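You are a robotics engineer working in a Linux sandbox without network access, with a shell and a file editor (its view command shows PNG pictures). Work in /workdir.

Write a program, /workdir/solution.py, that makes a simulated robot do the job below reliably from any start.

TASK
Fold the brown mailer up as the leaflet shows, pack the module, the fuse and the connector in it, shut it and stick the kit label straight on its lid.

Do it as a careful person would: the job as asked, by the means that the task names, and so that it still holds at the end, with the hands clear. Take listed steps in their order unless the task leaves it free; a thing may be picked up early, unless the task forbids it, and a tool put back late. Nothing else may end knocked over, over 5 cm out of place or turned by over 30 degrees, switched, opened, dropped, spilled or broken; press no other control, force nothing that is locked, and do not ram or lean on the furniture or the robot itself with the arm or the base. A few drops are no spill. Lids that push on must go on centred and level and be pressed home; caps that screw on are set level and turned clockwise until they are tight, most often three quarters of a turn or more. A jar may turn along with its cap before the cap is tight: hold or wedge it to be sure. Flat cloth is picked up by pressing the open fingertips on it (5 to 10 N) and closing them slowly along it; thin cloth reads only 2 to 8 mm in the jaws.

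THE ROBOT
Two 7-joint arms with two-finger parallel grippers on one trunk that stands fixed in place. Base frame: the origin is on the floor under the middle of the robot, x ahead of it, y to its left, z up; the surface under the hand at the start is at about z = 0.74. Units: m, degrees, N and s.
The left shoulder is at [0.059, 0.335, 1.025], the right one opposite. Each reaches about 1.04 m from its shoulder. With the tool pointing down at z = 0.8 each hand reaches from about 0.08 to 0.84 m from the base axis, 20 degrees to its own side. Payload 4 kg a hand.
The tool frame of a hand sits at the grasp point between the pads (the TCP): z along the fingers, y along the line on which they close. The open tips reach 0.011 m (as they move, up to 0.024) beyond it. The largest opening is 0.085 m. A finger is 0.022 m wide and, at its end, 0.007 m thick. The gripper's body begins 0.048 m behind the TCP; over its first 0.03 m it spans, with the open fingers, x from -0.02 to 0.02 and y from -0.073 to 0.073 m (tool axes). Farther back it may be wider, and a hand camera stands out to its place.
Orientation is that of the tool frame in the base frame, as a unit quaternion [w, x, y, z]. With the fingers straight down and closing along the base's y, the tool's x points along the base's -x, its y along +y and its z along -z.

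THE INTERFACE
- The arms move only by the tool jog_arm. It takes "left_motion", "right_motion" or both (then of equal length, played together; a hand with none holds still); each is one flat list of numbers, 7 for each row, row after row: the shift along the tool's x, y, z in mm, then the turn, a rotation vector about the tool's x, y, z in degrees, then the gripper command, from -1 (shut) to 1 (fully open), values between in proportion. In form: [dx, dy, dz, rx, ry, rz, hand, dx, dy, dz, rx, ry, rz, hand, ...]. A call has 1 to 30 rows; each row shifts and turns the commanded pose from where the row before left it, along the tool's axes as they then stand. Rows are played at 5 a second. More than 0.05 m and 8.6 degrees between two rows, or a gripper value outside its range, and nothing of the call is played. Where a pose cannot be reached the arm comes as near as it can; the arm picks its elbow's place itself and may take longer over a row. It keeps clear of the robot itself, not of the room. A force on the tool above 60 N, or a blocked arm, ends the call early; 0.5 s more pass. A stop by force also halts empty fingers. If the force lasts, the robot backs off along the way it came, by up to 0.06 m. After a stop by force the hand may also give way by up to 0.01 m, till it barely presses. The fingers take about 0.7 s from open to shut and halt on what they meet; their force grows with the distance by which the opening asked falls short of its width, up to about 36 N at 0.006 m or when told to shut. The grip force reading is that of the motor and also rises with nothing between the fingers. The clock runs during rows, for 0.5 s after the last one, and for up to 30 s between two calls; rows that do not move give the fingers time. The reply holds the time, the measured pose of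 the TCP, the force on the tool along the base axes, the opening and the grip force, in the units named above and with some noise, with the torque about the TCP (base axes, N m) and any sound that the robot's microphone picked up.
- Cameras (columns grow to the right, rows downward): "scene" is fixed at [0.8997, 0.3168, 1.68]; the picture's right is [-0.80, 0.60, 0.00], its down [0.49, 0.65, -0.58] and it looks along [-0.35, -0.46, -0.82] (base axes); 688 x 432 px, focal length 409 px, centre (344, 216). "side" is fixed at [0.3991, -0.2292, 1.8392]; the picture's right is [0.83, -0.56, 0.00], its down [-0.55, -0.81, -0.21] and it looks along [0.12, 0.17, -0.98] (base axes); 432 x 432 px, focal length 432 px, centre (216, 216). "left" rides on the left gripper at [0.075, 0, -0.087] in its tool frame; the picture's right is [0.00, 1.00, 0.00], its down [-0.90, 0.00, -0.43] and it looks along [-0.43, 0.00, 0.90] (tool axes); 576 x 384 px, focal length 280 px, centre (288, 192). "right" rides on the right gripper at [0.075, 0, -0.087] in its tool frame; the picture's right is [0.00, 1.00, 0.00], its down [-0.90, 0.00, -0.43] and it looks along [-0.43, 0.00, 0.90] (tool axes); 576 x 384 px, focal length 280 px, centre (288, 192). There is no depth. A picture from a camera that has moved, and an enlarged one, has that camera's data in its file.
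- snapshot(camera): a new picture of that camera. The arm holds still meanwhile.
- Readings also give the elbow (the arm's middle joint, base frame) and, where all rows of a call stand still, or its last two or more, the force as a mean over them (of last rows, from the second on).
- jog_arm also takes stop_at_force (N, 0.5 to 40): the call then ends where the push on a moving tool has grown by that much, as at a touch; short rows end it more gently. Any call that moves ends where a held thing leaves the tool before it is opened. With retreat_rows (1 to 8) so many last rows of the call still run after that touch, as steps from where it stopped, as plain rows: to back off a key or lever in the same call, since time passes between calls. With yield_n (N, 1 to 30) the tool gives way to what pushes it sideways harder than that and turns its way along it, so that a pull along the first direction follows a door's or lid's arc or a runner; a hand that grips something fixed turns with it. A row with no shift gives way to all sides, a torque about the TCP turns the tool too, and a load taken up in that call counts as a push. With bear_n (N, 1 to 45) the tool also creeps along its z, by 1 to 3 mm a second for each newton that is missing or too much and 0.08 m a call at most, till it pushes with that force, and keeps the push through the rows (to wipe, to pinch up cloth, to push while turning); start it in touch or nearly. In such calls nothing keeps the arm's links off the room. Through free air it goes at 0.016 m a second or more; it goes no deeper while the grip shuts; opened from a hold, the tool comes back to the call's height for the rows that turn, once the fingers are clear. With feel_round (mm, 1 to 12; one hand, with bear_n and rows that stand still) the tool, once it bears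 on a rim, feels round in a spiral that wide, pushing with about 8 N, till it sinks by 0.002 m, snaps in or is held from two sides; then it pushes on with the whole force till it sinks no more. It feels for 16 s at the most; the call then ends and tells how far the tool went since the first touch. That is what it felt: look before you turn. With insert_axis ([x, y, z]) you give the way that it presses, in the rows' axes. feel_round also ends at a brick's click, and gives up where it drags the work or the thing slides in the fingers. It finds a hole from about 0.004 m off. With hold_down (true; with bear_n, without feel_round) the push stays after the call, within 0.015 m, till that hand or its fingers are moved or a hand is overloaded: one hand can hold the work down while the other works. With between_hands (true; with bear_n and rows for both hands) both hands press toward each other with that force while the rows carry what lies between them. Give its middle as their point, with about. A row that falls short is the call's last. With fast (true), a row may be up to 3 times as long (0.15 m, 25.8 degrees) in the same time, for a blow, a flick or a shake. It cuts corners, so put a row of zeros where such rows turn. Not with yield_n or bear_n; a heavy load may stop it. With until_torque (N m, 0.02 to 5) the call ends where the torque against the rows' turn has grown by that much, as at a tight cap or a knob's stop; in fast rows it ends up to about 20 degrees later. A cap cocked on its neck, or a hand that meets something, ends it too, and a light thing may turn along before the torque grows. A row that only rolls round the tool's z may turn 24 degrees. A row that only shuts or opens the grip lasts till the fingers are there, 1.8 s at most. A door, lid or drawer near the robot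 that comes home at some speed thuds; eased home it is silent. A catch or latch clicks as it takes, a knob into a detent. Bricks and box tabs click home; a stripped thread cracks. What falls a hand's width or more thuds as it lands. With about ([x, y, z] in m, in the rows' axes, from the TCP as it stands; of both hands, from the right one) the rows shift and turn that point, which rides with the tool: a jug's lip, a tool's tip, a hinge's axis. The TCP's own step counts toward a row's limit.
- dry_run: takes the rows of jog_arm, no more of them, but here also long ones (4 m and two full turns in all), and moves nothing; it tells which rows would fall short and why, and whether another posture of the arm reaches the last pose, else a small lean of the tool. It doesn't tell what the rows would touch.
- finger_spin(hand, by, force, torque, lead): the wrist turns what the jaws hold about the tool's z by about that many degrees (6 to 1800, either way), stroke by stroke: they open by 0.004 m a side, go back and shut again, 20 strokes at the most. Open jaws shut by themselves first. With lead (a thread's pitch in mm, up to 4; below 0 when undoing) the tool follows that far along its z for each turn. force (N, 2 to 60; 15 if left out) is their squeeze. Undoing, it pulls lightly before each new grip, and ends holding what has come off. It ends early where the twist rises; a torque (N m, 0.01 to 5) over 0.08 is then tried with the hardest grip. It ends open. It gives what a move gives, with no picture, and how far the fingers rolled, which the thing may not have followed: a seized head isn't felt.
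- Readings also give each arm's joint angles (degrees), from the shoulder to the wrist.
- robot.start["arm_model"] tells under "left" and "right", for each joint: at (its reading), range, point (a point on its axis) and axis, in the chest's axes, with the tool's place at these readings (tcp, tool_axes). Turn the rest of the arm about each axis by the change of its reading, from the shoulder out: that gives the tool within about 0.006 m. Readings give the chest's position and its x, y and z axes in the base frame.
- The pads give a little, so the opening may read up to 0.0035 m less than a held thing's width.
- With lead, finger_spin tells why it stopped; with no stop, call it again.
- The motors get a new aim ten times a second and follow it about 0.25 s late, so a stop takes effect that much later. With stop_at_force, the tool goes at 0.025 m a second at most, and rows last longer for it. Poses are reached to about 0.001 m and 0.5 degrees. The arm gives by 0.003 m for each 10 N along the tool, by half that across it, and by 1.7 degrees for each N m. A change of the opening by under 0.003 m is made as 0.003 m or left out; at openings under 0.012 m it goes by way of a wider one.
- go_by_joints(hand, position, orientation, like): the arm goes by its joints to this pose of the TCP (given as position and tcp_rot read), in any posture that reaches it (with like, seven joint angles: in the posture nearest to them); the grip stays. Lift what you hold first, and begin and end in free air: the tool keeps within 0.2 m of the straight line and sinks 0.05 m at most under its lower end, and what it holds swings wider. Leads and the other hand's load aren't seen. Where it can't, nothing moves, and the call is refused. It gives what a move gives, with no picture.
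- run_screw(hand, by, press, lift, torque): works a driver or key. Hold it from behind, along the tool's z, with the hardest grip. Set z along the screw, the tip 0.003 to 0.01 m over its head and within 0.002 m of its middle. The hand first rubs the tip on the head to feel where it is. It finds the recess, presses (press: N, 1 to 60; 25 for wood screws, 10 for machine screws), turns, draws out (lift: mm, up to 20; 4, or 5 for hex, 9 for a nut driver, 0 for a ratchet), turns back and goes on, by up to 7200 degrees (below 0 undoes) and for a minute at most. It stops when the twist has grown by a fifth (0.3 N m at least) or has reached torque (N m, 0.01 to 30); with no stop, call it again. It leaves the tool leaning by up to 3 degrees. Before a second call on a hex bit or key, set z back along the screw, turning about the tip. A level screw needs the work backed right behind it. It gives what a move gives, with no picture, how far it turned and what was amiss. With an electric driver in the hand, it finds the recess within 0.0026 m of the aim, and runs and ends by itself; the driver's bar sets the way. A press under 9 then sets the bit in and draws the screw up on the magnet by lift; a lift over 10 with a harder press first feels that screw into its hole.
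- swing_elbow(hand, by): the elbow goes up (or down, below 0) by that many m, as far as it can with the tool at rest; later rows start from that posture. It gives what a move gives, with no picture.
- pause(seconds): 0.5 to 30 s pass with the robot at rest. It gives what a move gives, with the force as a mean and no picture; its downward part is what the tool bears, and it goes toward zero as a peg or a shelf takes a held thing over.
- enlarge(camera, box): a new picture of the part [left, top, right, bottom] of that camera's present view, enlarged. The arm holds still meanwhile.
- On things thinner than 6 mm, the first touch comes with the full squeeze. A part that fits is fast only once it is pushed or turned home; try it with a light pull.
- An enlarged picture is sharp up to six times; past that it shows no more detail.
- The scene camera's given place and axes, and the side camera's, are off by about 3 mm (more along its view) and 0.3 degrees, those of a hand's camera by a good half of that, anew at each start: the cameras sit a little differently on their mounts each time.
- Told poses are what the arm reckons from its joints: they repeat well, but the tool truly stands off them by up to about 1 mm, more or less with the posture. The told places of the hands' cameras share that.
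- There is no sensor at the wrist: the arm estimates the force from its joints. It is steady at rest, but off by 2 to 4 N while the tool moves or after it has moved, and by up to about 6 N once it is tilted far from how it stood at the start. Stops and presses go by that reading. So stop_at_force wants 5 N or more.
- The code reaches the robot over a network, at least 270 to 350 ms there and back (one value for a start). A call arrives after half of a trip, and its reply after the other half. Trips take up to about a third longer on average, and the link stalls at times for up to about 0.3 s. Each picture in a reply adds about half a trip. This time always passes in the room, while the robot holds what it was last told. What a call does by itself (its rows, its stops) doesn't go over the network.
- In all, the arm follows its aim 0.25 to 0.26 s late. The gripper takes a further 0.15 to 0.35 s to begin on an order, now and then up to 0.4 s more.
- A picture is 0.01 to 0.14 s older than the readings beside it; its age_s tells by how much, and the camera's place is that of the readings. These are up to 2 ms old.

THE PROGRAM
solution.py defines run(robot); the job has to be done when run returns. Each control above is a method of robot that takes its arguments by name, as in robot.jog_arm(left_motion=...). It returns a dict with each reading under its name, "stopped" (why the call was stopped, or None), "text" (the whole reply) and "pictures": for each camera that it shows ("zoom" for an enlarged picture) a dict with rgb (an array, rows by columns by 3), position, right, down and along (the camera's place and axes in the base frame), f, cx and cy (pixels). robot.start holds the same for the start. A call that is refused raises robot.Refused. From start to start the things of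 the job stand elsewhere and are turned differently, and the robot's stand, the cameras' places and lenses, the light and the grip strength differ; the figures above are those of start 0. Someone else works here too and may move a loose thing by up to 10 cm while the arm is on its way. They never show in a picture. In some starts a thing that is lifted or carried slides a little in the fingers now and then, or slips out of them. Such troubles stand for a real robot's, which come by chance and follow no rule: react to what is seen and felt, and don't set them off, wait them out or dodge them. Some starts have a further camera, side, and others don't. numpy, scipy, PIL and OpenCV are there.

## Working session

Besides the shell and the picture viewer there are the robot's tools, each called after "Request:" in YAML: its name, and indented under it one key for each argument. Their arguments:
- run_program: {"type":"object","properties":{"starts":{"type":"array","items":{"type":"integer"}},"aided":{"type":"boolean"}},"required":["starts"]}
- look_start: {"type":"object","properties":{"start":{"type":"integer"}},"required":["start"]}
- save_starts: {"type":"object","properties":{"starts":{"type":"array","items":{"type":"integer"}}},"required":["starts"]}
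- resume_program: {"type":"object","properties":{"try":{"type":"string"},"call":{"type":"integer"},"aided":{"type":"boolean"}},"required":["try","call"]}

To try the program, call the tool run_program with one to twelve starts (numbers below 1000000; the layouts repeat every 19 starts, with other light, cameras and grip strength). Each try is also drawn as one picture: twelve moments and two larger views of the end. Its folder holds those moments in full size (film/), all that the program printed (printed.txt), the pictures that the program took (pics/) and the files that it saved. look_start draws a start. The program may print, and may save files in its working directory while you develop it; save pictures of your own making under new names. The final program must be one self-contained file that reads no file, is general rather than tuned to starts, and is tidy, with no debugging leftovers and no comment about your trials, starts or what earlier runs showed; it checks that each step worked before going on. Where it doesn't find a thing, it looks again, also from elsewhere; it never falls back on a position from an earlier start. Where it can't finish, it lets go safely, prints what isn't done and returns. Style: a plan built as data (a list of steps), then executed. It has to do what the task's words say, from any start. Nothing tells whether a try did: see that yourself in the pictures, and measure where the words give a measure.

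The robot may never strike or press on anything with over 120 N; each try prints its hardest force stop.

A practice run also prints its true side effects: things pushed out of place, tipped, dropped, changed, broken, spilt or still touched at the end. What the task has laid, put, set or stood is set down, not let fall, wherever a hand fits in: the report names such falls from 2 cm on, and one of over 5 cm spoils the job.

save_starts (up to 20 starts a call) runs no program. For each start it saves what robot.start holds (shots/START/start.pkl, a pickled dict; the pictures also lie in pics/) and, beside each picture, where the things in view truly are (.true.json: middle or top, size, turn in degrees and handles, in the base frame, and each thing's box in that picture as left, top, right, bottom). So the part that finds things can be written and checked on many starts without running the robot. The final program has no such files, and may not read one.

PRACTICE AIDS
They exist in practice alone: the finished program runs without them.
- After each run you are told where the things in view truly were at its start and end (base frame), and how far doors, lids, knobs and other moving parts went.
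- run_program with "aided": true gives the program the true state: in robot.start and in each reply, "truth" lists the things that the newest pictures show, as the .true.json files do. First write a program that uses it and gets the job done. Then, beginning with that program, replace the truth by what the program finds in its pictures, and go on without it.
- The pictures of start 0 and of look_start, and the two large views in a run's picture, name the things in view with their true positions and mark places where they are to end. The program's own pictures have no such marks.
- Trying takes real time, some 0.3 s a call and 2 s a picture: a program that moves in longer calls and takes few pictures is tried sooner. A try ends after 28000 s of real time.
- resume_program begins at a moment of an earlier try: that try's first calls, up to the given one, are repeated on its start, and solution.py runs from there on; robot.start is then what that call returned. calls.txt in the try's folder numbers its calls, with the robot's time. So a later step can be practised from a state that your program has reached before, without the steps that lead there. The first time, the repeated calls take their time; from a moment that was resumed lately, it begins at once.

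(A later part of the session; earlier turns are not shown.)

Request:
run_program:
  starts: [54,57,43,44,50,51,52,55,56,47,53,60]
  aided: true

```text
start 54: the program ran to its end; ended at 1298 s after 491 calls; force stops 0; side effects: none; picture: runs/088_start54/film.png
truly, at the start (base frame, m): brown mailer middle [0.354, 0.113, 0.741], turned -107.0 degrees; module middle [0.381, 0.503, 0.749], turned 46.0 degrees; brown mailer inside top [0.358, 0.112, 0.743], turned -107.0 degrees; fuse middle [0.305, 0.359, 0.75], turned 29.0 degrees; connector middle [0.51, 0.33, 0.751], turned 156.0 degrees; kit label middle [0.28, -0.229, 0.815], turned -113.0 degrees; brown mailer right back ear middle [0.401, -0.019, 0.741], turned to 0.0 degrees (shut 90.0, open 0.0); brown mailer right outer wall middle [0.318, -0.001, 0.741], turned to -0.0 degrees (shut 90.0, open 0.0); brown mailer right wall top middle [0.308, -0.032, 0.741], turned to 0.0 degrees (shut 90.0, open 0.0); brown mailer right inner wall middle [0.299, -0.062, 0.741], turned to 0.0 degrees (shut 90.0, open 0.0); brown mailer back wall middle [0.436, 0.088, 0.741], turned to -0.0 degrees (shut 90.0, open 0.0); brown mailer right lid wing middle [0.486, -0.034, 0.741], turned to 0.0 degrees (shut 90.0, open 0.0); brown mailer right front ear middle [0.24, 0.032, 0.741], turned to -0.0 degrees (shut 90.0, open 0.0); brown mailer lid middle [0.516, 0.063, 0.741], turned to -0.0 degrees (shut 90.0, open 0.0); brown mailer front wall middle [0.273, 0.139, 0.741], turned to 0.0 degrees (shut 90.0, open 0.0); label feeder middle [0.324, -0.248, 0.777], turned -113.0 degrees
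truly, at the end (base frame, m): brown mailer middle [0.469, 0.039, 0.741], turned 91.0 degrees; module middle [0.466, 0.037, 0.752], turned 1.0 degrees; brown mailer inside top [0.465, 0.039, 0.743], turned 91.0 degrees; fuse middle [0.465, -0.013, 0.753], turned 4.0 degrees; connector middle [0.465, 0.092, 0.754], turned 176.0 degrees; kit label middle [0.465, 0.042, 0.799], turned -89.0 degrees; label feeder middle [0.324, -0.248, 0.777], turned -113.0 degrees; brown mailer right wall top middle [0.467, 0.127, 0.799], turned to 92.5 degrees (shut 90.0, open 0.0); green plug middle [0.306, -0.588, 0.746], turned -90.0 degrees; brown mailer right back ear middle [0.436, 0.126, 0.769], turned to 89.5 degrees (shut 90.0, open 0.0); brown mailer right outer wall middle [0.467, 0.13, 0.771], turned to 89.5 degrees (shut 90.0, open 0.0); green lead middle [0.449, -0.61, 0.743]; brown mailer right inner wall middle [0.467, 0.123, 0.771], turned to 86.8 degrees (shut 90.0, open 0.0); brown mailer right lid wing middle [0.467, 0.118, 0.776], turned to 92.7 degrees (shut 90.0, open 0.0); brown mailer right front ear middle [0.499, 0.127, 0.77], turned to 89.5 degrees (shut 90.0, open 0.0); green plug middle [0.306, -0.632, 0.746], turned -90.0 degrees
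truly, parts that move: brown mailer right back ear turns from 90 (shut) to 0 (open) degrees: 0 at the start, -39.4 to 156.9 on the way, 89.5 at the end; brown mailer right outer wall turns from 90 (shut) to 0 (open) degrees: -0 at the start, -0 to 90.5 on the way, 89.5 at the end; brown mailer right wall top turns from 90 (shut) to 0 (open) degrees: 0 at the start, 0 to 98.7 on the way, 92.5 at the end; brown mailer right inner wall turns from 90 (shut) to 0 (open) degrees: 0 at the start, 0 to 108.5 on the way, 86.8 at the end; brown mailer back wall turns from 90 (shut) to 0 (open) degrees: -0 at the start, -0 to 149.6 on the way, 91.2 at the end; brown mailer right lid wing turns from 90 (shut) to 0 (open) degrees: 0 at the start, -6.1 to 156.2 on the way, 92.7 at the end; brown mailer right front ear turns from 90 (shut) to 0 (open) degrees: -0 at the start, -53.8 to 152.9 on the way, 89.5 at the end; brown mailer lid turns from 90 (shut) to 0 (open) degrees: -0 at the start, -20.8 to 91.3 on the way, 91.2 at the end

start 57: the program ran to its end; ended at 1327 s after 481 calls; force stops 0; side effects: none; picture: runs/088_start57/film.png
truly, at the start (base frame, m): brown mailer middle [0.513, -0.129, 0.741], turned -67.0 degrees; module middle [0.537, 0.188, 0.749], turned -176.0 degrees; brown mailer inside top [0.517, -0.127, 0.743], turned -67.0 degrees; fuse middle [0.585, 0.272, 0.75], turned 85.0 degrees; connector middle [0.705, 0.144, 0.751], turned -105.0 degrees; kit label middle [0.488, -0.444, 0.815], turned -123.0 degrees; brown mailer left inner wall middle [0.442, 0.041, 0.741], turned to 0.0 degrees (shut 90.0, open 0.0); brown mailer left back ear middle [0.548, 0.007, 0.741], turned to 0.0 degrees (shut 90.0, open 0.0);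 brown mailer left wall top middle [0.455, 0.012, 0.741], turned to 0.0 degrees (shut 90.0, open 0.0); brown mailer left lid wing middle [0.632, 0.03, 0.741], turned to 0.0 degrees (shut 90.0, open 0.0); brown mailer left outer wall middle [0.467, -0.018, 0.741], turned to -0.0 degrees (shut 90.0, open 0.0); brown mailer front wall middle [0.435, -0.162, 0.741], turned to 0.0 degrees (shut 90.0, open 0.0); brown mailer left front ear middle [0.392, -0.058, 0.741], turned to -0.0 degrees (shut 90.0, open 0.0); brown mailer back wall middle [0.592, -0.096, 0.741], turned to -0.0 degrees (shut 90.0, open 0.0); brown mailer lid middle [0.67, -0.064, 0.741], turned to -0.0 degrees (shut 90.0, open 0.0); brown mailer right front ear middle [0.479, -0.265, 0.741], turned to -0.0 degrees (shut 90.0, open 0.0)
truly, at the end (base frame, m): brown mailer middle [0.504, -0.009, 0.741], turned 90.0 degrees; module middle [0.504, -0.011, 0.752], turned -179.0 degrees; brown mailer inside top [0.5, -0.009, 0.743], turned 90.0 degrees; fuse middle [0.503, -0.064, 0.753], turned -178.0 degrees; connector middle [0.502, 0.044, 0.754], turned 179.0 degrees; kit label middle [0.505, -0.01, 0.799], turned -89.0 degrees; label feeder middle [0.528, -0.47, 0.777], turned -123.0 degrees; brown mailer left wall top middle [0.505, -0.096, 0.799], turned to 93.0 degrees (shut 90.0, open 0.0); brown mailer left back ear middle [0.474, -0.097, 0.769], turned to 89.5 degrees (shut 90.0, open 0.0); brown mailer right wall top middle [0.504, 0.079, 0.799], turned to 92.5 degrees (shut 90.0, open 0.0); brown mailer left outer wall middle [0.505, -0.1, 0.771], turned to 89.5 degrees (shut 90.0, open 0.0); brown mailer left inner wall middle [0.505, -0.093, 0.771], turned to 86.3 degrees (shut 90.0,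 open 0.0); brown mailer left lid wing middle [0.504, -0.087, 0.776], turned to 93.0 degrees (shut 90.0, open 0.0); brown mailer right back ear middle [0.473, 0.079, 0.769], turned to 89.5 degrees (shut 90.0, open 0.0); brown mailer right outer wall middle [0.504, 0.082, 0.771], turned to 89.5 degrees (shut 90.0, open 0.0); brown mailer left front ear middle [0.537, -0.096, 0.77], turned to 89.5 degrees (shut 90.0, open 0.0)
truly, parts that move: brown mailer left inner wall turns from 90 (shut) to 0 (open) degrees: 0 at the start, 0 to 99.6 on the way, 86.3 at the end; brown mailer left back ear turns from 90 (shut) to 0 (open) degrees: 0 at the start, -40.7 to 156.8 on the way, 89.5 at the end; brown mailer left wall top turns from 90 (shut) to 0 (open) degrees: 0 at the start, 0 to 99 on the way, 93 at the end; brown mailer left lid wing turns from 90 (shut) to 0 (open) degrees: 0 at the start, -1.4 to 156.4 on the way, 93 at the end; brown mailer left outer wall turns from 90 (shut) to 0 (open) degrees: -0 at the start, -0 to 90.5 on the way, 89.5 at the end; brown mailer front wall turns from 90 (shut) to 0 (open) degrees: 0 at the start, 0 to 156.1 on the way, 89.2 at the end; brown mailer left front ear turns from 90 (shut) to 0 (open) degrees: -0 at the start, -62.5 to 152.2 on the way, 89.5 at the end; brown mailer back wall turns from 90 (shut) to 0 (open) degrees: -0 at the start, -0 to 149.9 on the way, 91.2 at the end

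start 43: the program ran to its end; ended at 1393 s after 510 calls; force stops 0; side effects: none; picture: runs/088_start43/film.png
truly, at the start (base frame, m): brown mailer middle [0.288, 0.003, 0.741], turned -88.0 degrees; module middle [0.372, 0.314, 0.749], turned 131.0 degrees; brown mailer inside top [0.292, 0.003, 0.743], turned -88.0 degrees; fuse middle [0.484, 0.216, 0.75], turned -40.0 degrees; connector middle [0.501, 0.307, 0.751], turned 129.0 degrees; kit label middle [0.458, -0.321, 0.815], turned -124.0 degrees; brown mailer right lid wing middle [0.462, -0.092, 0.741], turned to 0.0 degrees (shut 90.0, open 0.0); brown mailer tuck flap middle [0.538, 0.011, 0.741], turned to -0.0 degrees (shut 90.0, open 0.0); brown mailer lid middle [0.458, 0.009, 0.741], turned to -0.0 degrees (shut 90.0, open 0.0); brown mailer right back ear middle [0.376, -0.106, 0.741], turned to 0.0 degrees (shut 90.0, open 0.0); leaflet middle [0.772, 0.037, 0.873], turned -91.0 degrees; brown mailer back wall middle [0.374, 0.006, 0.741], turned to -0.0 degrees (shut 90.0, open 0.0); brown mailer left lid wing middle [0.455, 0.109, 0.741], turned to 0.0 degrees (shut 90.0, open 0.0); label feeder middle [0.498, -0.348, 0.777], turned -124.0 degrees; brown mailer right outer wall middle [0.292, -0.117, 0.741], turned to -0.0 degrees (shut 90.0, open 0.0); brown mailer right wall top middle [0.294, -0.149, 0.741], turned to 0.0 degrees (shut 90.0, open 0.0)
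truly, at the end (base frame, m): brown mailer middle [0.394, 0.049, 0.741], turned 92.0 degrees; module middle [0.392, 0.047, 0.752], turned -178.0 degrees; brown mailer inside top [0.39, 0.049, 0.743], turned 92.0 degrees; fuse middle [0.391, -0.005, 0.753], turned 2.0 degrees; connector middle [0.388, 0.102, 0.754], turned -179.0 degrees; kit label middle [0.395, 0.048, 0.799], turned -88.0 degrees; label feeder middle [0.498, -0.348, 0.777], turned -124.0 degrees; brown mailer right wall top middle [0.391, 0.137, 0.799], turned to 92.6 degrees (shut 90.0, open 0.0); brown mailer right outer wall middle [0.391, 0.14, 0.771], turned to 89.5 degrees (shut 90.0, open 0.0); brown mailer right back ear middle [0.36, 0.136, 0.769], turned to 89.5 degrees (shut 90.0, open 0.0); brown mailer right inner wall middle [0.391, 0.133, 0.771], turned to 86.7 degrees (shut 90.0, open 0.0); brown mailer right front ear middle [0.423, 0.138, 0.769], turned to 89.5 degrees (shut 90.0, open 0.0); brown mailer right lid wing middle [0.391, 0.127, 0.776], turned to 93.5 degrees (shut 90.0, open 0.0); brown mailer lid middle [0.393, 0.049, 0.797], turned to 91.3 degrees (shut 90.0, open 0.0); brown mailer left wall top middle [0.397, -0.038, 0.799], turned to 92.4 degrees (shut 90.0, open 0.0); brown mailer back wall middle [0.338, 0.048, 0.771], turned to 91.1 degrees (shut 90.0, open 0.0)
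truly, parts that move: brown mailer right lid wing turns from 90 (shut) to 0 (open) degrees: 0 at the start, -5.2 to 157 on the way, 93.5 at the end; brown mailer tuck flap turns from 90 (shut) to 0 (open) degrees: -0 at the start, -0.6 to 102.3 on the way, 88.2 at the end; brown mailer lid turns from 90 (shut) to 0 (open) degrees: -0 at the start, -20.4 to 91.5 on the way, 91.3 at the end; brown mailer right back ear turns from 90 (shut) to 0 (open) degrees: 0 at the start, -37.7 to 156.9 on the way, 89.5 at the end; brown mailer back wall turns from 90 (shut) to 0 (open) degrees: -0 at the start, -0 to 149.2 on the way, 91.1 at the end; brown mailer left lid wing turns from 90 (shut) to 0 (open) degrees: 0 at the start, -1.4 to 155 on the way, 91.5 at the end; brown mailer right outer wall turns from 90 (shut) to 0 (open) degrees: -0 at the start, -0 to 90.6 on the way, 89.5 at the end; brown mailer right wall top turns from 90 (shut) to 0 (open) degrees: 0 at the start, 0 to 98.8 on the way, 92.6 at the end
13 trouble: the fuse isn't in the fingers

start 44: the program ran to its end; ended at 1348 s after 491 calls; force stops 0; side effects: none; picture: runs/088_start44/film.png
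truly, at the start (base frame, m): brown mailer middle [0.419, 0.086, 0.741], turned -116.0 degrees; module middle [0.575, 0.404, 0.749], turned -169.0 degrees; brown mailer inside top [0.422, 0.084, 0.743], turned -116.0 degrees; fuse middle [0.515, 0.331, 0.75], turned -153.0 degrees; connector middle [0.632, 0.279, 0.751], turned -178.0 degrees; kit label middle [0.522, -0.324, 0.815], turned -66.0 degrees; brown mailer right lid wing middle [0.528, -0.08, 0.741], turned to 0.0 degrees (shut 90.0, open 0.0); brown mailer right back ear middle [0.445, -0.052, 0.741], turned to 0.0 degrees (shut 90.0, open 0.0); brown mailer lid middle [0.571, 0.011, 0.741], turned to -0.0 degrees (shut 90.0, open 0.0); brown mailer tuck flap middle [0.643, -0.024, 0.741], turned to -0.0 degrees (shut 90.0, open 0.0); brown mailer back wall middle [0.496, 0.048, 0.741], turned to -0.0 degrees (shut 90.0, open 0.0); label feeder middle [0.566, -0.304, 0.777], turned -66.0 degrees; brown mailer right outer wall middle [0.366, -0.022, 0.741], turned to -0.0 degrees (shut 90.0, open 0.0); brown mailer left inner wall middle [0.5, 0.251, 0.741], turned to 0.0 degrees (shut 90.0, open 0.0); brown mailer right wall top middle [0.352, -0.051, 0.741], turned to 0.0 degrees (shut 90.0, open 0.0); brown mailer left wall top middle [0.486, 0.223, 0.741], turned to 0.0 degrees (shut 90.0, open 0.0)
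truly, at the end (base frame, m): brown mailer middle [0.416, 0.041, 0.741], turned 90.0 degrees; module middle [0.415, 0.039, 0.752], turned 180.0 degrees; brown mailer inside top [0.412, 0.041, 0.743], turned 90.0 degrees; fuse middle [0.413, -0.013, 0.753], turned -180.0 degrees; connector middle [0.414, 0.094, 0.754], turned 177.0 degrees; kit label middle [0.413, 0.038, 0.799], turned -89.0 degrees; label feeder middle [0.566, -0.304, 0.777], turned -66.0 degrees; brown mailer right wall top middle [0.416, 0.129, 0.799], turned to 92.6 degrees (shut 90.0, open 0.0); green plug middle [0.356, -0.588, 0.746], turned -90.0 degrees; brown mailer right outer wall middle [0.416, 0.132, 0.771], turned to 89.5 degrees (shut 90.0, open 0.0); brown mailer right back ear middle [0.385, 0.129, 0.769], turned to 89.5 degrees (shut 90.0, open 0.0); brown mailer right inner wall middle [0.416, 0.125, 0.771], turned to 86.7 degrees (shut 90.0, open 0.0); brown mailer right lid wing middle [0.416, 0.119, 0.776], turned to 94.5 degrees (shut 90.0, open 0.0); brown mailer right front ear middle [0.448, 0.129, 0.769], turned to 89.5 degrees (shut 90.0, open 0.0); green plug middle [0.356, -0.632, 0.746], turned -90.0 degrees; green lead middle [0.499, -0.61, 0.743]
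truly, parts that move: brown mailer right lid wing turns from 90 (shut) to 0 (open) degrees: 0 at the start, -6 to 158.9 on the way, 94.5 at the end; brown mailer right back ear turns from 90 (shut) to 0 (open) degrees: 0 at the start, -38.9 to 157.2 on the way, 89.5 at the end; brown mailer lid turns from 90 (shut) to 0 (open) degrees: -0 at the start, -20.2 to 91.4 on the way, 91.3 at the end; brown mailer tuck flap turns from 90 (shut) to 0 (open) degrees: -0 at the start, -0.5 to 102 on the way, 88.3 at the end; brown mailer back wall turns from 90 (shut) to 0 (open) degrees: -0 at the start, -0 to 149.5 on the way, 91.1 at the end; brown mailer right outer wall turns from 90 (shut) to 0 (open) degrees: -0 at the start, -0 to 90.5 on the way, 89.5 at the end; brown mailer left inner wall turns from 90 (shut) to 0 (open) degrees: 0 at the start, 0 to 108.9 on the way, 87.5 at the end; brown mailer right wall top turns from 90 (shut) to 0 (open) degrees: 0 at the start, 0 to 98.9 on the way, 92.6 at the end
14 trouble: the connector isn't in the fingers

start 50: the program ran to its end; ended at 1262 s after 460 calls; force stops 0; side effects: none; picture: runs/088_start50/film.png
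truly, at the start (base frame, m): brown mailer middle [0.342, 0.019, 0.741], turned -81.0 degrees; module middle [0.39, 0.364, 0.749], turned -174.0 degrees; brown mailer inside top [0.346, 0.02, 0.743], turned -81.0 degrees; fuse middle [0.551, 0.325, 0.75], turned 159.0 degrees; connector middle [0.47, 0.302, 0.751], turned -73.0 degrees; kit label middle [0.293, -0.362, 0.815], turned -51.0 degrees; brown mailer back wall middle [0.427, 0.033, 0.741], turned to -0.0 degrees (shut 90.0, open 0.0); brown mailer right outer wall middle [0.361, -0.099, 0.741], turned to -0.0 degrees (shut 90.0, open 0.0); brown mailer right back ear middle [0.443, -0.078, 0.741], turned to 0.0 degrees (shut 90.0, open 0.0); brown mailer right wall top middle [0.366, -0.131, 0.741], turned to 0.0 degrees (shut 90.0, open 0.0); brown mailer front wall middle [0.258, 0.006, 0.741], turned to 0.0 degrees (shut 90.0, open 0.0); brown mailer right front ear middle [0.277, -0.105, 0.741], turned to -0.0 degrees (shut 90.0, open 0.0); brown mailer right inner wall middle [0.371, -0.162, 0.741], turned to 0.0 degrees (shut 90.0, open 0.0); brown mailer lid middle [0.509, 0.046, 0.741], turned to -0.0 degrees (shut 90.0, open 0.0); brown mailer right lid wing middle [0.526, -0.053, 0.741], turned to 0.0 degrees (shut 90.0, open 0.0); brown mailer left outer wall middle [0.323, 0.138, 0.741], turned to -0.0 degrees (shut 90.0, open 0.0)
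truly, at the end (base frame, m): brown mailer middle [0.474, -0.034, 0.741], turned 92.0 degrees; brown mailer inside top [0.47, -0.034, 0.743], turned 92.0 degrees; fuse middle [0.474, -0.088, 0.753], turned -177.0 degrees; kit label middle [0.473, -0.035, 0.799], turned -88.0 degrees; label feeder middle [0.331, -0.332, 0.777], turned -51.0 degrees; brown mailer left wall top middle [0.477, -0.122, 0.799], turned to 91.8 degrees (shut 90.0, open 0.0); brown mailer left back ear middle [0.446, -0.123, 0.769], turned to 89.5 degrees (shut 90.0, open 0.0); brown mailer left outer wall middle [0.478, -0.125, 0.771], turned to 89.5 degrees (shut 90.0, open 0.0); brown mailer left inner wall middle [0.477, -0.118, 0.771], turned to 87.5 degrees (shut 90.0, open 0.0); brown mailer left lid wing middle [0.477, -0.112, 0.776], turned to 93.7 degrees (shut 90.0, open 0.0); brown mailer left front ear middle [0.509, -0.12, 0.769], turned to 89.5 degrees (shut 90.0, open 0.0); green plug middle [0.306, -0.638, 0.746], turned -90.0 degrees; green lead middle [0.449, -0.66, 0.743]; brown mailer right wall top middle [0.471, 0.054, 0.799], turned to 92.0 degrees (shut 90.0, open 0.0); green plug middle [0.306, -0.682, 0.746], turned -90.0 degrees; brown mailer right back ear middle [0.44, 0.052, 0.769], turned to 89.5 degrees (shut 90.0, open 0.0)
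truly, parts that move: brown mailer back wall turns from 90 (shut) to 0 (open) degrees: -0 at the start, -0 to 148.9 on the way, 91.1 at the end; brown mailer right outer wall turns from 90 (shut) to 0 (open) degrees: -0 at the start, -0 to 90.5 on the way, 89.5 at the end; brown mailer right back ear turns from 90 (shut) to 0 (open) degrees: 0 at the start, -36.7 to 153.6 on the way, 89.5 at the end; brown mailer right wall top turns from 90 (shut) to 0 (open) degrees: 0 at the start, 0 to 98.8 on the way, 92 at the end; brown mailer front wall turns from 90 (shut) to 0 (open) degrees: 0 at the start, 0 to 155.4 on the way, 89.3 at the end; brown mailer right front ear turns from 90 (shut) to 0 (open) degrees: -0 at the start, -60.5 to 152.3 on the way, 89.5 at the end; brown mailer right inner wall turns from 90 (shut) to 0 (open) degrees: 0 at the start, 0 to 99.9 on the way, 87.3 at the end; brown mailer lid turns from 90 (shut) to 0 (open) degrees: -0 at the start, -20.6 to 91.4 on the way, 91.3 at the end

start 51: the program ran to its end; ended at 1311 s after 482 calls; force stops 0; side effects: none; picture: runs/088_start51/film.png
truly, at the start (base frame, m): brown mailer middle [0.527, 0.026, 0.741], turned -45.0 degrees; module middle [0.498, 0.41, 0.749], turned 43.0 degrees; brown mailer inside top [0.529, 0.028, 0.743], turned -45.0 degrees; fuse middle [0.493, 0.294, 0.75], turned 167.0 degrees; connector middle [0.594, 0.303, 0.751], turned 148.0 degrees; kit label middle [0.444, -0.363, 0.815], turned -94.0 degrees; brown mailer right front ear middle [0.547, -0.113, 0.741], turned to -0.0 degrees (shut 90.0, open 0.0); brown mailer right outer wall middle [0.612, -0.059, 0.741], turned to -0.0 degrees (shut 90.0, open 0.0); brown mailer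 front wall middle [0.467, -0.035, 0.741], turned to 0.0 degrees (shut 90.0, open 0.0); brown mailer right wall top middle [0.635, -0.082, 0.741], turned to 0.0 degrees (shut 90.0, open 0.0); brown mailer right inner wall middle [0.658, -0.104, 0.741], turned to 0.0 degrees (shut 90.0, open 0.0); brown mailer right back ear middle [0.666, 0.006, 0.741], turned to 0.0 degrees (shut 90.0, open 0.0); brown mailer back wall middle [0.587, 0.086, 0.741], turned to -0.0 degrees (shut 90.0, open 0.0); brown mailer left front ear middle [0.388, 0.045, 0.741], turned to -0.0 degrees (shut 90.0, open 0.0); brown mailer left outer wall middle [0.441, 0.11, 0.741], turned to -0.0 degrees (shut 90.0, open 0.0); brown mailer right lid wing middle [0.718, 0.076, 0.741], turned to 0.0 degrees (shut 90.0, open 0.0)
truly, at the end (base frame, m): brown mailer middle [0.532, 0.046, 0.741], turned 93.0 degrees; module middle [0.529, 0.043, 0.752], turned 3.0 degrees; brown mailer inside top [0.528, 0.046, 0.743], turned 93.0 degrees; fuse middle [0.532, -0.008, 0.753], turned -178.0 degrees; connector middle [0.526, 0.098, 0.754], turned -178.0 degrees; kit label middle [0.532, 0.046, 0.799], turned -86.0 degrees; label feeder middle [0.492, -0.367, 0.777], turned -94.0 degrees; brown mailer right wall top middle [0.528, 0.134, 0.799], turned to 92.3 degrees (shut 90.0, open 0.0); brown mailer right back ear middle [0.497, 0.132, 0.769], turned to 89.5 degrees (shut 90.0, open 0.0); green plug middle [0.406, -0.638, 0.746], turned -90.0 degrees; brown mailer right outer wall middle [0.528, 0.137, 0.771], turned to 89.5 degrees (shut 90.0, open 0.0); brown mailer right lid wing middle [0.528, 0.125, 0.776], turned to 91.3 degrees (shut 90.0, open 0.0); brown mailer right inner wall middle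 [0.528, 0.13, 0.771], turned to 86.9 degrees (shut 90.0, open 0.0); brown mailer right front ear middle [0.56, 0.135, 0.769], turned to 89.5 degrees (shut 90.0, open 0.0); green plug middle [0.406, -0.682, 0.746], turned -90.0 degrees; brown mailer lid middle [0.532, 0.046, 0.797], turned to 91.3 degrees (shut 90.0, open 0.0)
truly, parts that move: brown mailer right front ear turns from 90 (shut) to 0 (open) degrees: -0 at the start, -48.9 to 153.5 on the way, 89.5 at the end; brown mailer right outer wall turns from 90 (shut) to 0 (open) degrees: -0 at the start, -0 to 90.5 on the way, 89.5 at the end; brown mailer front wall turns from 90 (shut) to 0 (open) degrees: 0 at the start, 0 to 152.1 on the way, 89.3 at the end; brown mailer right wall top turns from 90 (shut) to 0 (open) degrees: 0 at the start, 0 to 98.7 on the way, 92.3 at the end; brown mailer right inner wall turns from 90 (shut) to 0 (open) degrees: 0 at the start, 0 to 108.9 on the way, 86.9 at the end; brown mailer right back ear turns from 90 (shut) to 0 (open) degrees: 0 at the start, -33.7 to 154.4 on the way, 89.5 at the end; brown mailer back wall turns from 90 (shut) to 0 (open) degrees: -0 at the start, -0 to 148.2 on the way, 91.1 at the end; brown mailer left front ear turns from 90 (shut) to 0 (open) degrees: -0 at the start, -48.9 to 153.7 on the way, 89.5 at the end

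start 52: the program ran to its end; ended at 1367 s after 508 calls; force stops 0; side effects: none; picture: runs/088_start52/film.png
truly, at the start (base frame, m): brown mailer middle [0.533, 0.072, 0.741], turned -111.0 degrees; module middle [0.692, 0.407, 0.749], turned 132.0 degrees; brown mailer inside top [0.537, 0.071, 0.743], turned -111.0 degrees; fuse middle [0.501, 0.385, 0.75], turned 21.0 degrees; connector middle [0.438, 0.29, 0.751], turned 9.0 degrees; kit label middle [0.447, -0.357, 0.815], turned -109.0 degrees; brown mailer right front ear middle [0.414, -0.002, 0.741], turned to -0.0 degrees (shut 90.0, open 0.0); brown mailer right wall top middle [0.478, -0.07, 0.741], turned to 0.0 degrees (shut 90.0, open 0.0); brown mailer right outer wall middle [0.49, -0.04, 0.741], turned to -0.0 degrees (shut 90.0, open 0.0); brown mailer right inner wall middle [0.466, -0.099, 0.741], turned to 0.0 degrees (shut 90.0, open 0.0); brown mailer front wall middle [0.454, 0.103, 0.741], turned to 0.0 degrees (shut 90.0, open 0.0); brown mailer left front ear middle [0.496, 0.208, 0.741], turned to -0.0 degrees (shut 90.0, open 0.0); brown mailer right back ear middle [0.571, -0.063, 0.741], turned to 0.0 degrees (shut 90.0, open 0.0); brown mailer left inner wall middle [0.6, 0.244, 0.741], turned to 0.0 degrees (shut 90.0, open 0.0); brown mailer back wall middle [0.613, 0.041, 0.741], turned to -0.0 degrees (shut 90.0, open 0.0); brown mailer left wall top middle [0.589, 0.214, 0.741], turned to 0.0 degrees (shut 90.0, open 0.0)
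truly, at the end (base frame, m): brown mailer middle [0.542, 0.048, 0.741], turned 88.0 degrees; module middle [0.539, 0.044, 0.752], turned 178.0 degrees; brown mailer inside top [0.538, 0.048, 0.743], turned 88.0 degrees; connector middle [0.547, 0.099, 0.754], turned -4.0 degrees; kit label middle [0.541, 0.048, 0.799], turned -93.0 degrees; label feeder middle [0.492, -0.373, 0.777], turned -109.0 degrees; brown mailer right wall top middle [0.545, 0.136, 0.799], turned to 92.3 degrees (shut 90.0, open 0.0); brown mailer right back ear middle [0.514, 0.137, 0.769], turned to 89.5 degrees (shut 90.0, open 0.0); brown mailer right outer wall middle [0.545, 0.139, 0.771], turned to 89.5 degrees (shut 90.0, open 0.0); brown mailer right lid wing middle [0.544, 0.127, 0.776], turned to 92.4 degrees (shut 90.0, open 0.0); brown mailer right inner wall middle [0.545, 0.132, 0.771], turned to 87.0 degrees (shut 90.0, open 0.0); brown mailer right front ear middle [0.577, 0.135, 0.77], turned to 89.5 degrees (shut 90.0, open 0.0); green plug middle [0.456, -0.688, 0.746], turned -90.0 degrees; brown mailer back wall middle [0.486, 0.05, 0.771], turned to 91.2 degrees (shut 90.0, open 0.0); brown mailer lid middle [0.541, 0.048, 0.797], turned to 91.2 degrees (shut 90.0, open 0.0); brown mailer left wall top middle [0.538, -0.039, 0.8], turned to 89.9 degrees (shut 90.0, open 0.0)
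truly, parts that move: brown mailer right front ear turns from 90 (shut) to 0 (open) degrees: -0 at the start, -52.9 to 154 on the way, 89.5 at the end; brown mailer right wall top turns from 90 (shut) to 0 (open) degrees: 0 at the start, 0 to 98.7 on the way, 92.3 at the end; brown mailer right outer wall turns from 90 (shut) to 0 (open) degrees: -0 at the start, -0 to 90.5 on the way, 89.5 at the end; brown mailer right inner wall turns from 90 (shut) to 0 (open) degrees: 0 at the start, 0 to 109.4 on the way, 87 at the end; brown mailer front wall turns from 90 (shut) to 0 (open) degrees: 0 at the start, 0 to 153.2 on the way, 89.2 at the end; brown mailer left front ear turns from 90 (shut) to 0 (open) degrees: -0 at the start, -52.9 to 155.1 on the way, 89.5 at the end; brown mailer right back ear turns from 90 (shut) to 0 (open) degrees: 0 at the start, -37.2 to 155.7 on the way, 89.5 at the end; brown mailer left inner wall turns from 90 (shut) to 0 (open) degrees: 0 at the start, 0 to 109.3 on the way, 89.4 at the end
0 trouble: the left hand can't reach its pose

start 55: the program ran to its end; ended at 1292 s after 487 calls; force stops 0; side effects: none; picture: runs/088_start55/film.png
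truly, at the start (base frame, m): brown mailer middle [0.598, -0.126, 0.741], turned 107.0 degrees; module middle [0.506, 0.246, 0.749], turned 160.0 degrees; brown mailer inside top [0.595, -0.127, 0.743], turned 107.0 degrees; fuse middle [0.414, 0.278, 0.75], turned 119.0 degrees; connector middle [0.683, 0.136, 0.751], turned -78.0 degrees; kit label middle [0.44, -0.45, 0.815], turned -125.0 degrees; brown mailer right inner wall middle [0.545, 0.05, 0.741], turned to 0.0 degrees (shut 90.0, open 0.0); brown mailer back wall middle [0.516, -0.151, 0.741], turned to -0.0 degrees (shut 90.0, open 0.0); brown mailer lid middle [0.436, -0.175, 0.741], turned to -0.0 degrees (shut 90.0, open 0.0); brown mailer right wall top middle [0.554, 0.02, 0.741], turned to 0.0 degrees (shut 90.0, open 0.0); brown mailer left back ear middle [0.55, -0.258, 0.741], turned to 0.0 degrees (shut 90.0, open 0.0); brown mailer left lid wing middle [0.464, -0.272, 0.741], turned to 0.0 degrees (shut 90.0, open 0.0); brown mailer right outer wall middle [0.564, -0.011, 0.741], turned to -0.0 degrees (shut 90.0, open 0.0); brown mailer left outer wall middle [0.633, -0.241, 0.741], turned to -0.0 degrees (shut 90.0, open 0.0); brown mailer right back ear middle [0.485, -0.043, 0.741], turned to 0.0 degrees (shut 90.0, open 0.0); brown mailer right lid wing middle [0.406, -0.079, 0.741], turned to 0.0 degrees (shut 90.0, open 0.0)
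truly, at the end (base frame, m): brown mailer middle [0.508, 0.008, 0.741], turned 91.0 degrees; module middle [0.506, 0.007, 0.752], turned -178.0 degrees; brown mailer inside top [0.504, 0.008, 0.743], turned 91.0 degrees; fuse middle [0.508, -0.044, 0.753], turned -177.0 degrees; connector middle [0.51, 0.062, 0.754], turned 0.0 degrees; kit label middle [0.509, 0.01, 0.799], turned -88.0 degrees; label feeder middle [0.479, -0.478, 0.777], turned -125.0 degrees; brown mailer right wall top middle [0.507, 0.096, 0.799], turned to 92.5 degrees (shut 90.0, open 0.0); brown mailer right back ear middle [0.476, 0.095, 0.769], turned to 89.5 degrees (shut 90.0, open 0.0); brown mailer left wall top middle [0.51, -0.08, 0.799], turned to 91.7 degrees (shut 90.0, open 0.0); brown mailer right outer wall middle [0.506, 0.099, 0.771], turned to 89.5 degrees (shut 90.0, open 0.0); brown mailer right inner wall middle [0.507, 0.092, 0.771], turned to 86.8 degrees (shut 90.0, open 0.0); brown mailer right lid wing middle [0.506, 0.086, 0.776], turned to 92.9 degrees (shut 90.0, open 0.0); brown mailer left back ear middle [0.479, -0.08, 0.769], turned to 89.5 degrees (shut 90.0, open 0.0); brown mailer right front ear middle [0.539, 0.096, 0.77], turned to 89.5 degrees (shut 90.0, open 0.0); brown mailer left outer wall middle [0.51, -0.083, 0.771], turned to 89.5 degrees (shut 90.0, open 0.0)
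truly, parts that move: brown mailer right inner wall turns from 90 (shut) to 0 (open) degrees: 0 at the start, 0 to 107.9 on the way, 86.8 at the end; brown mailer back wall turns from 90 (shut) to 0 (open) degrees: -0 at the start, -0 to 149.2 on the way, 91.2 at the end; brown mailer lid turns from 90 (shut) to 0 (open) degrees: -0 at the start, -20.2 to 91.3 on the way, 91.2 at the end; brown mailer right wall top turns from 90 (shut) to 0 (open) degrees: 0 at the start, 0 to 98.6 on the way, 92.5 at the end; brown mailer left back ear turns from 90 (shut) to 0 (open) degrees: 0 at the start, -38 to 156.4 on the way, 89.5 at the end; brown mailer left lid wing turns from 90 (shut) to 0 (open) degrees: 0 at the start, -1.5 to 156 on the way, 92.2 at the end; brown mailer right outer wall turns from 90 (shut) to 0 (open) degrees: -0 at the start, -0 to 90.5 on the way, 89.5 at the end; brown mailer left outer wall turns from 90 (shut) to 0 (open) degrees: -0 at the start, -0 to 90.5 on the way, 89.5 at the end
1 trouble: the module isn't in the fingers

start 56: the program ran to its end; ended at 1326 s after 487 calls; force stops 0; side effects: none; picture: runs/088_start56/film.png
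truly, at the start (base frame, m): brown mailer middle [0.615, 0.012, 0.741], turned 139.0 degrees; module middle [0.575, 0.318, 0.749], turned -41.0 degrees; brown mailer inside top [0.612, 0.009, 0.743], turned 139.0 degrees; fuse middle [0.722, 0.195, 0.75], turned -73.0 degrees; connector middle [0.454, 0.239, 0.751], turned 91.0 degrees; kit label middle [0.728, -0.336, 0.815], turned -80.0 degrees; brown mailer tuck flap middle [0.452, -0.177, 0.741], turned to -0.0 degrees (shut 90.0, open 0.0); brown mailer left lid wing middle [0.58, -0.183, 0.741], turned to 0.0 degrees (shut 90.0, open 0.0); brown mailer lid middle [0.504, -0.117, 0.741], turned to -0.0 degrees (shut 90.0, open 0.0); brown mailer left back ear middle [0.645, -0.125, 0.741], turned to 0.0 degrees (shut 90.0, open 0.0); brown mailer back wall middle [0.559, -0.053, 0.741], turned to -0.0 degrees (shut 90.0, open 0.0); brown mailer right lid wing middle [0.427, -0.051, 0.741], turned to 0.0 degrees (shut 90.0, open 0.0); brown mailer right inner wall middle [0.475, 0.132, 0.741], turned to 0.0 degrees (shut 90.0, open 0.0); brown mailer right front ear middle [0.585, 0.149, 0.741], turned to -0.0 degrees (shut 90.0, open 0.0); brown mailer right wall top middle [0.499, 0.111, 0.741], turned to 0.0 degrees (shut 90.0, open 0.0); brown mailer right back ear middle [0.475, 0.021, 0.741], turned to 0.0 degrees (shut 90.0, open 0.0)
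truly, at the end (base frame, m): brown mailer middle [0.521, 0.007, 0.741], turned 90.0 degrees; module middle [0.52, 0.006, 0.752], turned 0.0 degrees; brown mailer inside top [0.517, 0.007, 0.743], turned 90.0 degrees; connector middle [0.523, 0.061, 0.754], turned -2.0 degrees; kit label middle [0.52, 0.005, 0.799], turned -88.0 degrees; brown mailer right wall top middle [0.521, 0.095, 0.799], turned to 93.3 degrees (shut 90.0, open 0.0); brown mailer right back ear middle [0.49, 0.095, 0.769], turned to 89.5 degrees (shut 90.0, open 0.0); brown mailer left wall top middle [0.522, -0.08, 0.799], turned to 92.7 degrees (shut 90.0, open 0.0); brown mailer right outer wall middle [0.521, 0.098, 0.771], turned to 89.5 degrees (shut 90.0, open 0.0); brown mailer right inner wall middle [0.521, 0.091, 0.771], turned to 86.0 degrees (shut 90.0, open 0.0); brown mailer left back ear middle [0.491, -0.08, 0.769], turned to 89.5 degrees (shut 90.0, open 0.0); brown mailer right lid wing middle [0.52, 0.086, 0.776], turned to 92.3 degrees (shut 90.0, open 0.0); brown mailer left outer wall middle [0.522, -0.084, 0.771], turned to 89.5 degrees (shut 90.0, open 0.0); brown mailer right front ear middle [0.553, 0.095, 0.769], turned to 89.5 degrees (shut 90.0, open 0.0); brown mailer left inner wall middle [0.522, -0.077, 0.771], turned to 86.6 degrees (shut 90.0, open 0.0); brown mailer left lid wing middle [0.521, -0.071, 0.776], turned to 92.0 degrees (shut 90.0, open 0.0)
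truly, parts that move: brown mailer tuck flap turns from 90 (shut) to 0 (open) degrees: -0 at the start, -0.4 to 102.6 on the way, 88.3 at the end; brown mailer left lid wing turns from 90 (shut) to 0 (open) degrees: 0 at the start, -1.5 to 155.9 on the way, 92 at the end; brown mailer lid turns from 90 (shut) to 0 (open) degrees: -0 at the start, -19.3 to 91.4 on the way, 91.3 at the end; brown mailer left back ear turns from 90 (shut) to 0 (open) degrees: 0 at the start, -37.3 to 155.7 on the way, 89.5 at the end; brown mailer back wall turns from 90 (shut) to 0 (open) degrees: -0 at the start, -0 to 149.1 on the way, 91.1 at the end; brown mailer right lid wing turns from 90 (shut) to 0 (open) degrees: 0 at the start, -6.8 to 156.3 on the way, 92.3 at the end; brown mailer right inner wall turns from 90 (shut) to 0 (open) degrees: 0 at the start, 0 to 100.5 on the way, 86 at the end; brown mailer right front ear turns from 90 (shut) to 0 (open) degrees: -0 at the start, -49.6 to 154.2 on the way, 89.5 at the end
1 trouble: the connector isn't in the fingers

start 47: the program ran to its end; ended at 1301 s after 492 calls; force stops 0; side effects: none; picture: runs/088_start47/film.png
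truly, at the start (base frame, m): brown mailer middle [0.461, -0.042, 0.741], turned 141.0 degrees; module middle [0.5, 0.317, 0.749], turned -69.0 degrees; brown mailer inside top [0.459, -0.046, 0.743], turned 141.0 degrees; fuse middle [0.397, 0.313, 0.75], turned -158.0 degrees; connector middle [0.555, 0.177, 0.751], turned -126.0 degrees; kit label middle [0.325, -0.42, 0.815], turned -55.0 degrees; brown mailer left back ear middle [0.495, -0.179, 0.741], turned to 0.0 degrees (shut 90.0, open 0.0); brown mailer left outer wall middle [0.554, -0.119, 0.741], turned to -0.0 degrees (shut 90.0, open 0.0); brown mailer left wall top middle [0.579, -0.139, 0.741], turned to 0.0 degrees (shut 90.0, open 0.0); brown mailer left inner wall middle [0.603, -0.159, 0.741], turned to 0.0 degrees (shut 90.0, open 0.0); brown mailer left lid wing middle [0.431, -0.238, 0.741], turned to 0.0 degrees (shut 90.0, open 0.0); brown mailer back wall middle [0.407, -0.109, 0.741], turned to -0.0 degrees (shut 90.0, open 0.0); brown mailer left front ear middle [0.601, -0.049, 0.741], turned to -0.0 degrees (shut 90.0, open 0.0); brown mailer lid middle [0.354, -0.173, 0.741], turned to -0.0 degrees (shut 90.0, open 0.0); brown mailer right front ear middle [0.428, 0.094, 0.741], turned to -0.0 degrees (shut 90.0, open 0.0); brown mailer front wall middle [0.515, 0.023, 0.741], turned to 0.0 degrees (shut 90.0, open 0.0)
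truly, at the end (base frame, m): brown mailer middle [0.468, -0.017, 0.741], turned 91.0 degrees; module middle [0.466, -0.019, 0.752], turned 2.0 degrees; brown mailer inside top [0.464, -0.017, 0.743], turned 91.0 degrees; fuse middle [0.466, -0.072, 0.753], turned -178.0 degrees; kit label middle [0.47, -0.02, 0.799], turned -88.0 degrees; label feeder middle [0.364, -0.393, 0.777], turned -55.0 degrees; brown mailer left wall top middle [0.47, -0.104, 0.799], turned to 92.0 degrees (shut 90.0, open 0.0); brown mailer left back ear middle [0.439, -0.105, 0.769], turned to 89.5 degrees (shut 90.0, open 0.0); brown mailer left outer wall middle [0.47, -0.108, 0.771], turned to 89.5 degrees (shut 90.0, open 0.0); brown mailer left inner wall middle [0.47, -0.1, 0.771], turned to 87.3 degrees (shut 90.0, open 0.0); brown mailer left lid wing middle [0.47, -0.095, 0.776], turned to 93.2 degrees (shut 90.0, open 0.0); brown mailer right wall top middle [0.466, 0.071, 0.799], turned to 93.4 degrees (shut 90.0, open 0.0); brown mailer left front ear middle [0.502, -0.103, 0.769], turned to 89.5 degrees (shut 90.0, open 0.0); brown mailer right back ear middle [0.435, 0.07, 0.769], turned to 89.5 degrees (shut 90.0, open 0.0); brown mailer right outer wall middle [0.466, 0.074, 0.771], turned to 89.5 degrees (shut 90.0, open 0.0); brown mailer right inner wall middle [0.467, 0.067, 0.771], turned to 85.9 degrees (shut 90.0, open 0.0)
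truly, parts that move: brown mailer left back ear turns from 90 (shut) to 0 (open) degrees: 0 at the start, -38.1 to 155.2 on the way, 89.5 at the end; brown mailer left outer wall turns from 90 (shut) to 0 (open) degrees: -0 at the start, -0 to 90.5 on the way, 89.5 at the end; brown mailer left wall top turns from 90 (shut) to 0 (open) degrees: 0 at the start, 0 to 97.9 on the way, 92 at the end; brown mailer left inner wall turns from 90 (shut) to 0 (open) degrees: 0 at the start, 0 to 98 on the way, 87.3 at the end; brown mailer left lid wing turns from 90 (shut) to 0 (open) degrees: 0 at the start, -1.5 to 156.5 on the way, 93.2 at the end; brown mailer back wall turns from 90 (shut) to 0 (open) degrees: -0 at the start, -0 to 149.2 on the way, 91.1 at the end; brown mailer left front ear turns from 90 (shut) to 0 (open) degrees: -0 at the start, -58.6 to 154.9 on the way, 89.5 at the end; brown mailer lid turns from 90 (shut) to 0 (open) degrees: -0 at the start, -20.1 to 91.4 on the way, 91.3 at the end
0 trouble: the left hand can't reach its pose

start 53: the program ran to its end; ended at 1325 s after 484 calls; force stops 0; side effects: none; picture: runs/088_start53/film.png
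truly, at the start (base frame, m): brown mailer middle [0.462, -0.095, 0.741], turned 67.0 degrees; module middle [0.409, 0.411, 0.749], turned 168.0 degrees; brown mailer inside top [0.458, -0.094, 0.743], turned 67.0 degrees; fuse middle [0.362, 0.254, 0.75], turned -119.0 degrees; connector middle [0.475, 0.177, 0.751], turned 127.0 degrees; kit label middle [0.437, -0.381, 0.815], turned -82.0 degrees; brown mailer left front ear middle [0.495, -0.232, 0.741], turned to -0.0 degrees (shut 90.0, open 0.0); brown mailer left outer wall middle [0.415, -0.206, 0.741], turned to -0.0 degrees (shut 90.0, open 0.0); label feeder middle [0.484, -0.374, 0.777], turned -82.0 degrees; brown mailer front wall middle [0.54, -0.129, 0.741], turned to 0.0 degrees (shut 90.0, open 0.0); brown mailer left wall top middle [0.402, -0.235, 0.741], turned to 0.0 degrees (shut 90.0, open 0.0); brown mailer left inner wall middle [0.389, -0.265, 0.741], turned to 0.0 degrees (shut 90.0, open 0.0); brown mailer left back ear middle [0.34, -0.166, 0.741], turned to 0.0 degrees (shut 90.0, open 0.0); brown mailer back wall middle [0.383, -0.062, 0.741], turned to -0.0 degrees (shut 90.0, open 0.0); brown mailer right front ear middle [0.583, -0.025, 0.741], turned to -0.0 degrees (shut 90.0, open 0.0); brown mailer right outer wall middle [0.509, 0.015, 0.741], turned to -0.0 degrees (shut 90.0, open 0.0)
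truly, at the end (base frame, m): brown mailer middle [0.439, 0.033, 0.741], turned 90.0 degrees; module middle [0.438, 0.031, 0.752], turned 180.0 degrees; brown mailer inside top [0.435, 0.033, 0.743], turned 90.0 degrees; fuse middle [0.436, -0.022, 0.753], turned -178.0 degrees; connector middle [0.437, 0.086, 0.754], turned -180.0 degrees; kit label middle [0.437, 0.03, 0.799], turned -89.0 degrees; label feeder middle [0.484, -0.374, 0.777], turned -82.0 degrees; brown mailer right wall top middle [0.439, 0.12, 0.799], turned to 93.1 degrees (shut 90.0, open 0.0); brown mailer right outer wall middle [0.439, 0.124, 0.771], turned to 89.5 degrees (shut 90.0, open 0.0); brown mailer right back ear middle [0.408, 0.12, 0.769], turned to 89.5 degrees (shut 90.0, open 0.0); brown mailer right inner wall middle [0.439, 0.117, 0.771], turned to 86.2 degrees (shut 90.0, open 0.0); brown mailer right lid wing middle [0.438, 0.111, 0.776], turned to 94.0 degrees (shut 90.0, open 0.0); brown mailer left wall top middle [0.439, -0.055, 0.799], turned to 92.7 degrees (shut 90.0, open 0.0); brown mailer left outer wall middle [0.439, -0.058, 0.771], turned to 89.5 degrees (shut 90.0, open 0.0); brown mailer lid middle [0.438, 0.033, 0.797], turned to 91.3 degrees (shut 90.0, open 0.0); brown mailer left inner wall middle [0.439, -0.051, 0.771], turned to 86.6 degrees (shut 90.0, open 0.0)
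truly, parts that move: brown mailer left front ear turns from 90 (shut) to 0 (open) degrees: -0 at the start, -53.2 to 154 on the way, 89.5 at the end; brown mailer left outer wall turns from 90 (shut) to 0 (open) degrees: -0 at the start, -0 to 90.5 on the way, 89.5 at the end; brown mailer front wall turns from 90 (shut) to 0 (open) degrees: 0 at the start, 0 to 153.3 on the way, 89.3 at the end; brown mailer left wall top turns from 90 (shut) to 0 (open) degrees: 0 at the start, 0 to 97.8 on the way, 92.7 at the end; brown mailer left inner wall turns from 90 (shut) to 0 (open) degrees: 0 at the start, 0 to 100.1 on the way, 86.6 at the end; brown mailer left back ear turns from 90 (shut) to 0 (open) degrees: 0 at the start, -39.9 to 155.8 on the way, 89.5 at the end; brown mailer back wall turns from 90 (shut) to 0 (open) degrees: -0 at the start, -0 to 149.7 on the way, 91.1 at the end; brown mailer right front ear turns from 90 (shut) to 0 (open) degrees: -0 at the start, -53.2 to 154.3 on the way, 89.5 at the end

start 60: the program ran to its end; ended at 1288 s after 482 calls; force stops 0; side effects: none; picture: runs/088_start60/film.png
truly, at the start (base frame, m): brown mailer middle [0.531, -0.097, 0.741], turned -99.0 degrees; module middle [0.51, 0.223, 0.749], turned 53.0 degrees; brown mailer inside top [0.535, -0.097, 0.743], turned -99.0 degrees; fuse middle [0.58, 0.363, 0.75], turned 25.0 degrees; connector middle [0.666, 0.168, 0.751], turned 119.0 degrees; kit label middle [0.495, -0.454, 0.815], turned -119.0 degrees; brown mailer right outer wall middle [0.512, -0.215, 0.741], turned to -0.0 degrees (shut 90.0, open 0.0); brown mailer right wall top middle [0.507, -0.247, 0.741], turned to 0.0 degrees (shut 90.0, open 0.0); brown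 mailer right front ear middle [0.43, -0.194, 0.741], turned to -0.0 degrees (shut 90.0, open 0.0); brown mailer right back ear middle [0.597, -0.221, 0.741], turned to 0.0 degrees (shut 90.0, open 0.0); brown mailer right inner wall middle [0.502, -0.279, 0.741], turned to 0.0 degrees (shut 90.0, open 0.0); brown mailer front wall middle [0.447, -0.083, 0.741], turned to 0.0 degrees (shut 90.0, open 0.0); brown mailer back wall middle [0.616, -0.11, 0.741], turned to -0.0 degrees (shut 90.0, open 0.0); brown mailer right lid wing middle [0.684, -0.224, 0.741], turned to 0.0 degrees (shut 90.0, open 0.0); brown mailer lid middle [0.699, -0.124, 0.741], turned to -0.0 degrees (shut 90.0, open 0.0); brown mailer left outer wall middle [0.551, 0.022, 0.741], turned to -0.0 degrees (shut 90.0, open 0.0)
truly, at the end (base frame, m): brown mailer middle [0.512, 0.001, 0.741], turned 89.0 degrees; module middle [0.51, -0.002, 0.752], turned -1.0 degrees; brown mailer inside top [0.508, 0.001, 0.743], turned 89.0 degrees; fuse middle [0.508, -0.053, 0.753], turned -1.0 degrees; connector middle [0.509, 0.053, 0.754], turned 176.0 degrees; kit label middle [0.511, 0.002, 0.799], turned -91.0 degrees; label feeder middle [0.537, -0.477, 0.777], turned -119.0 degrees; brown mailer right wall top middle [0.514, 0.089, 0.799], turned to 92.6 degrees (shut 90.0, open 0.0); brown mailer left wall top middle [0.51, -0.086, 0.799], turned to 92.2 degrees (shut 90.0, open 0.0); brown mailer right back ear middle [0.483, 0.09, 0.769], turned to 89.5 degrees (shut 90.0, open 0.0); brown mailer left back ear middle [0.479, -0.086, 0.769], turned to 89.5 degrees (shut 90.0, open 0.0); brown mailer right outer wall middle [0.514, 0.092, 0.771], turned to 89.5 degrees (shut 90.0, open 0.0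); brown mailer left outer wall middle [0.51, -0.09, 0.771], turned to 89.5 degrees (shut 90.0, open 0.0); brown mailer right inner wall middle [0.514, 0.085, 0.771], turned to 86.7 degrees (shut 90.0, open 0.0); brown mailer right lid wing middle [0.513, 0.08, 0.776], turned to 92.2 degrees (shut 90.0, open 0.0); brown mailer left inner wall middle [0.51, -0.083, 0.771], turned to 87.1 degrees (shut 90.0, open 0.0)
truly, parts that move: brown mailer right outer wall turns from 90 (shut) to 0 (open) degrees: -0 at the start, -0 to 90.5 on the way, 89.5 at the end; brown mailer right wall top turns from 90 (shut) to 0 (open) degrees: 0 at the start, 0 to 98.4 on the way, 92.6 at the end; brown mailer right front ear turns from 90 (shut) to 0 (open) degrees: -0 at the start, -42.9 to 152.6 on the way, 89.5 at the end; brown mailer right back ear turns from 90 (shut) to 0 (open) degrees: 0 at the start, -36.3 to 154.8 on the way, 89.5 at the end; brown mailer right inner wall turns from 90 (shut) to 0 (open) degrees: 0 at the start, 0 to 101 on the way, 86.7 at the end; brown mailer front wall turns from 90 (shut) to 0 (open) degrees: 0 at the start, 0 to 150.6 on the way, 89.2 at the end; brown mailer back wall turns from 90 (shut) to 0 (open) degrees: -0 at the start, -0 to 148.8 on the way, 91.2 at the end; brown mailer right lid wing turns from 90 (shut) to 0 (open) degrees: 0 at the start, -6 to 155.2 on the way, 92.2 at the end
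```

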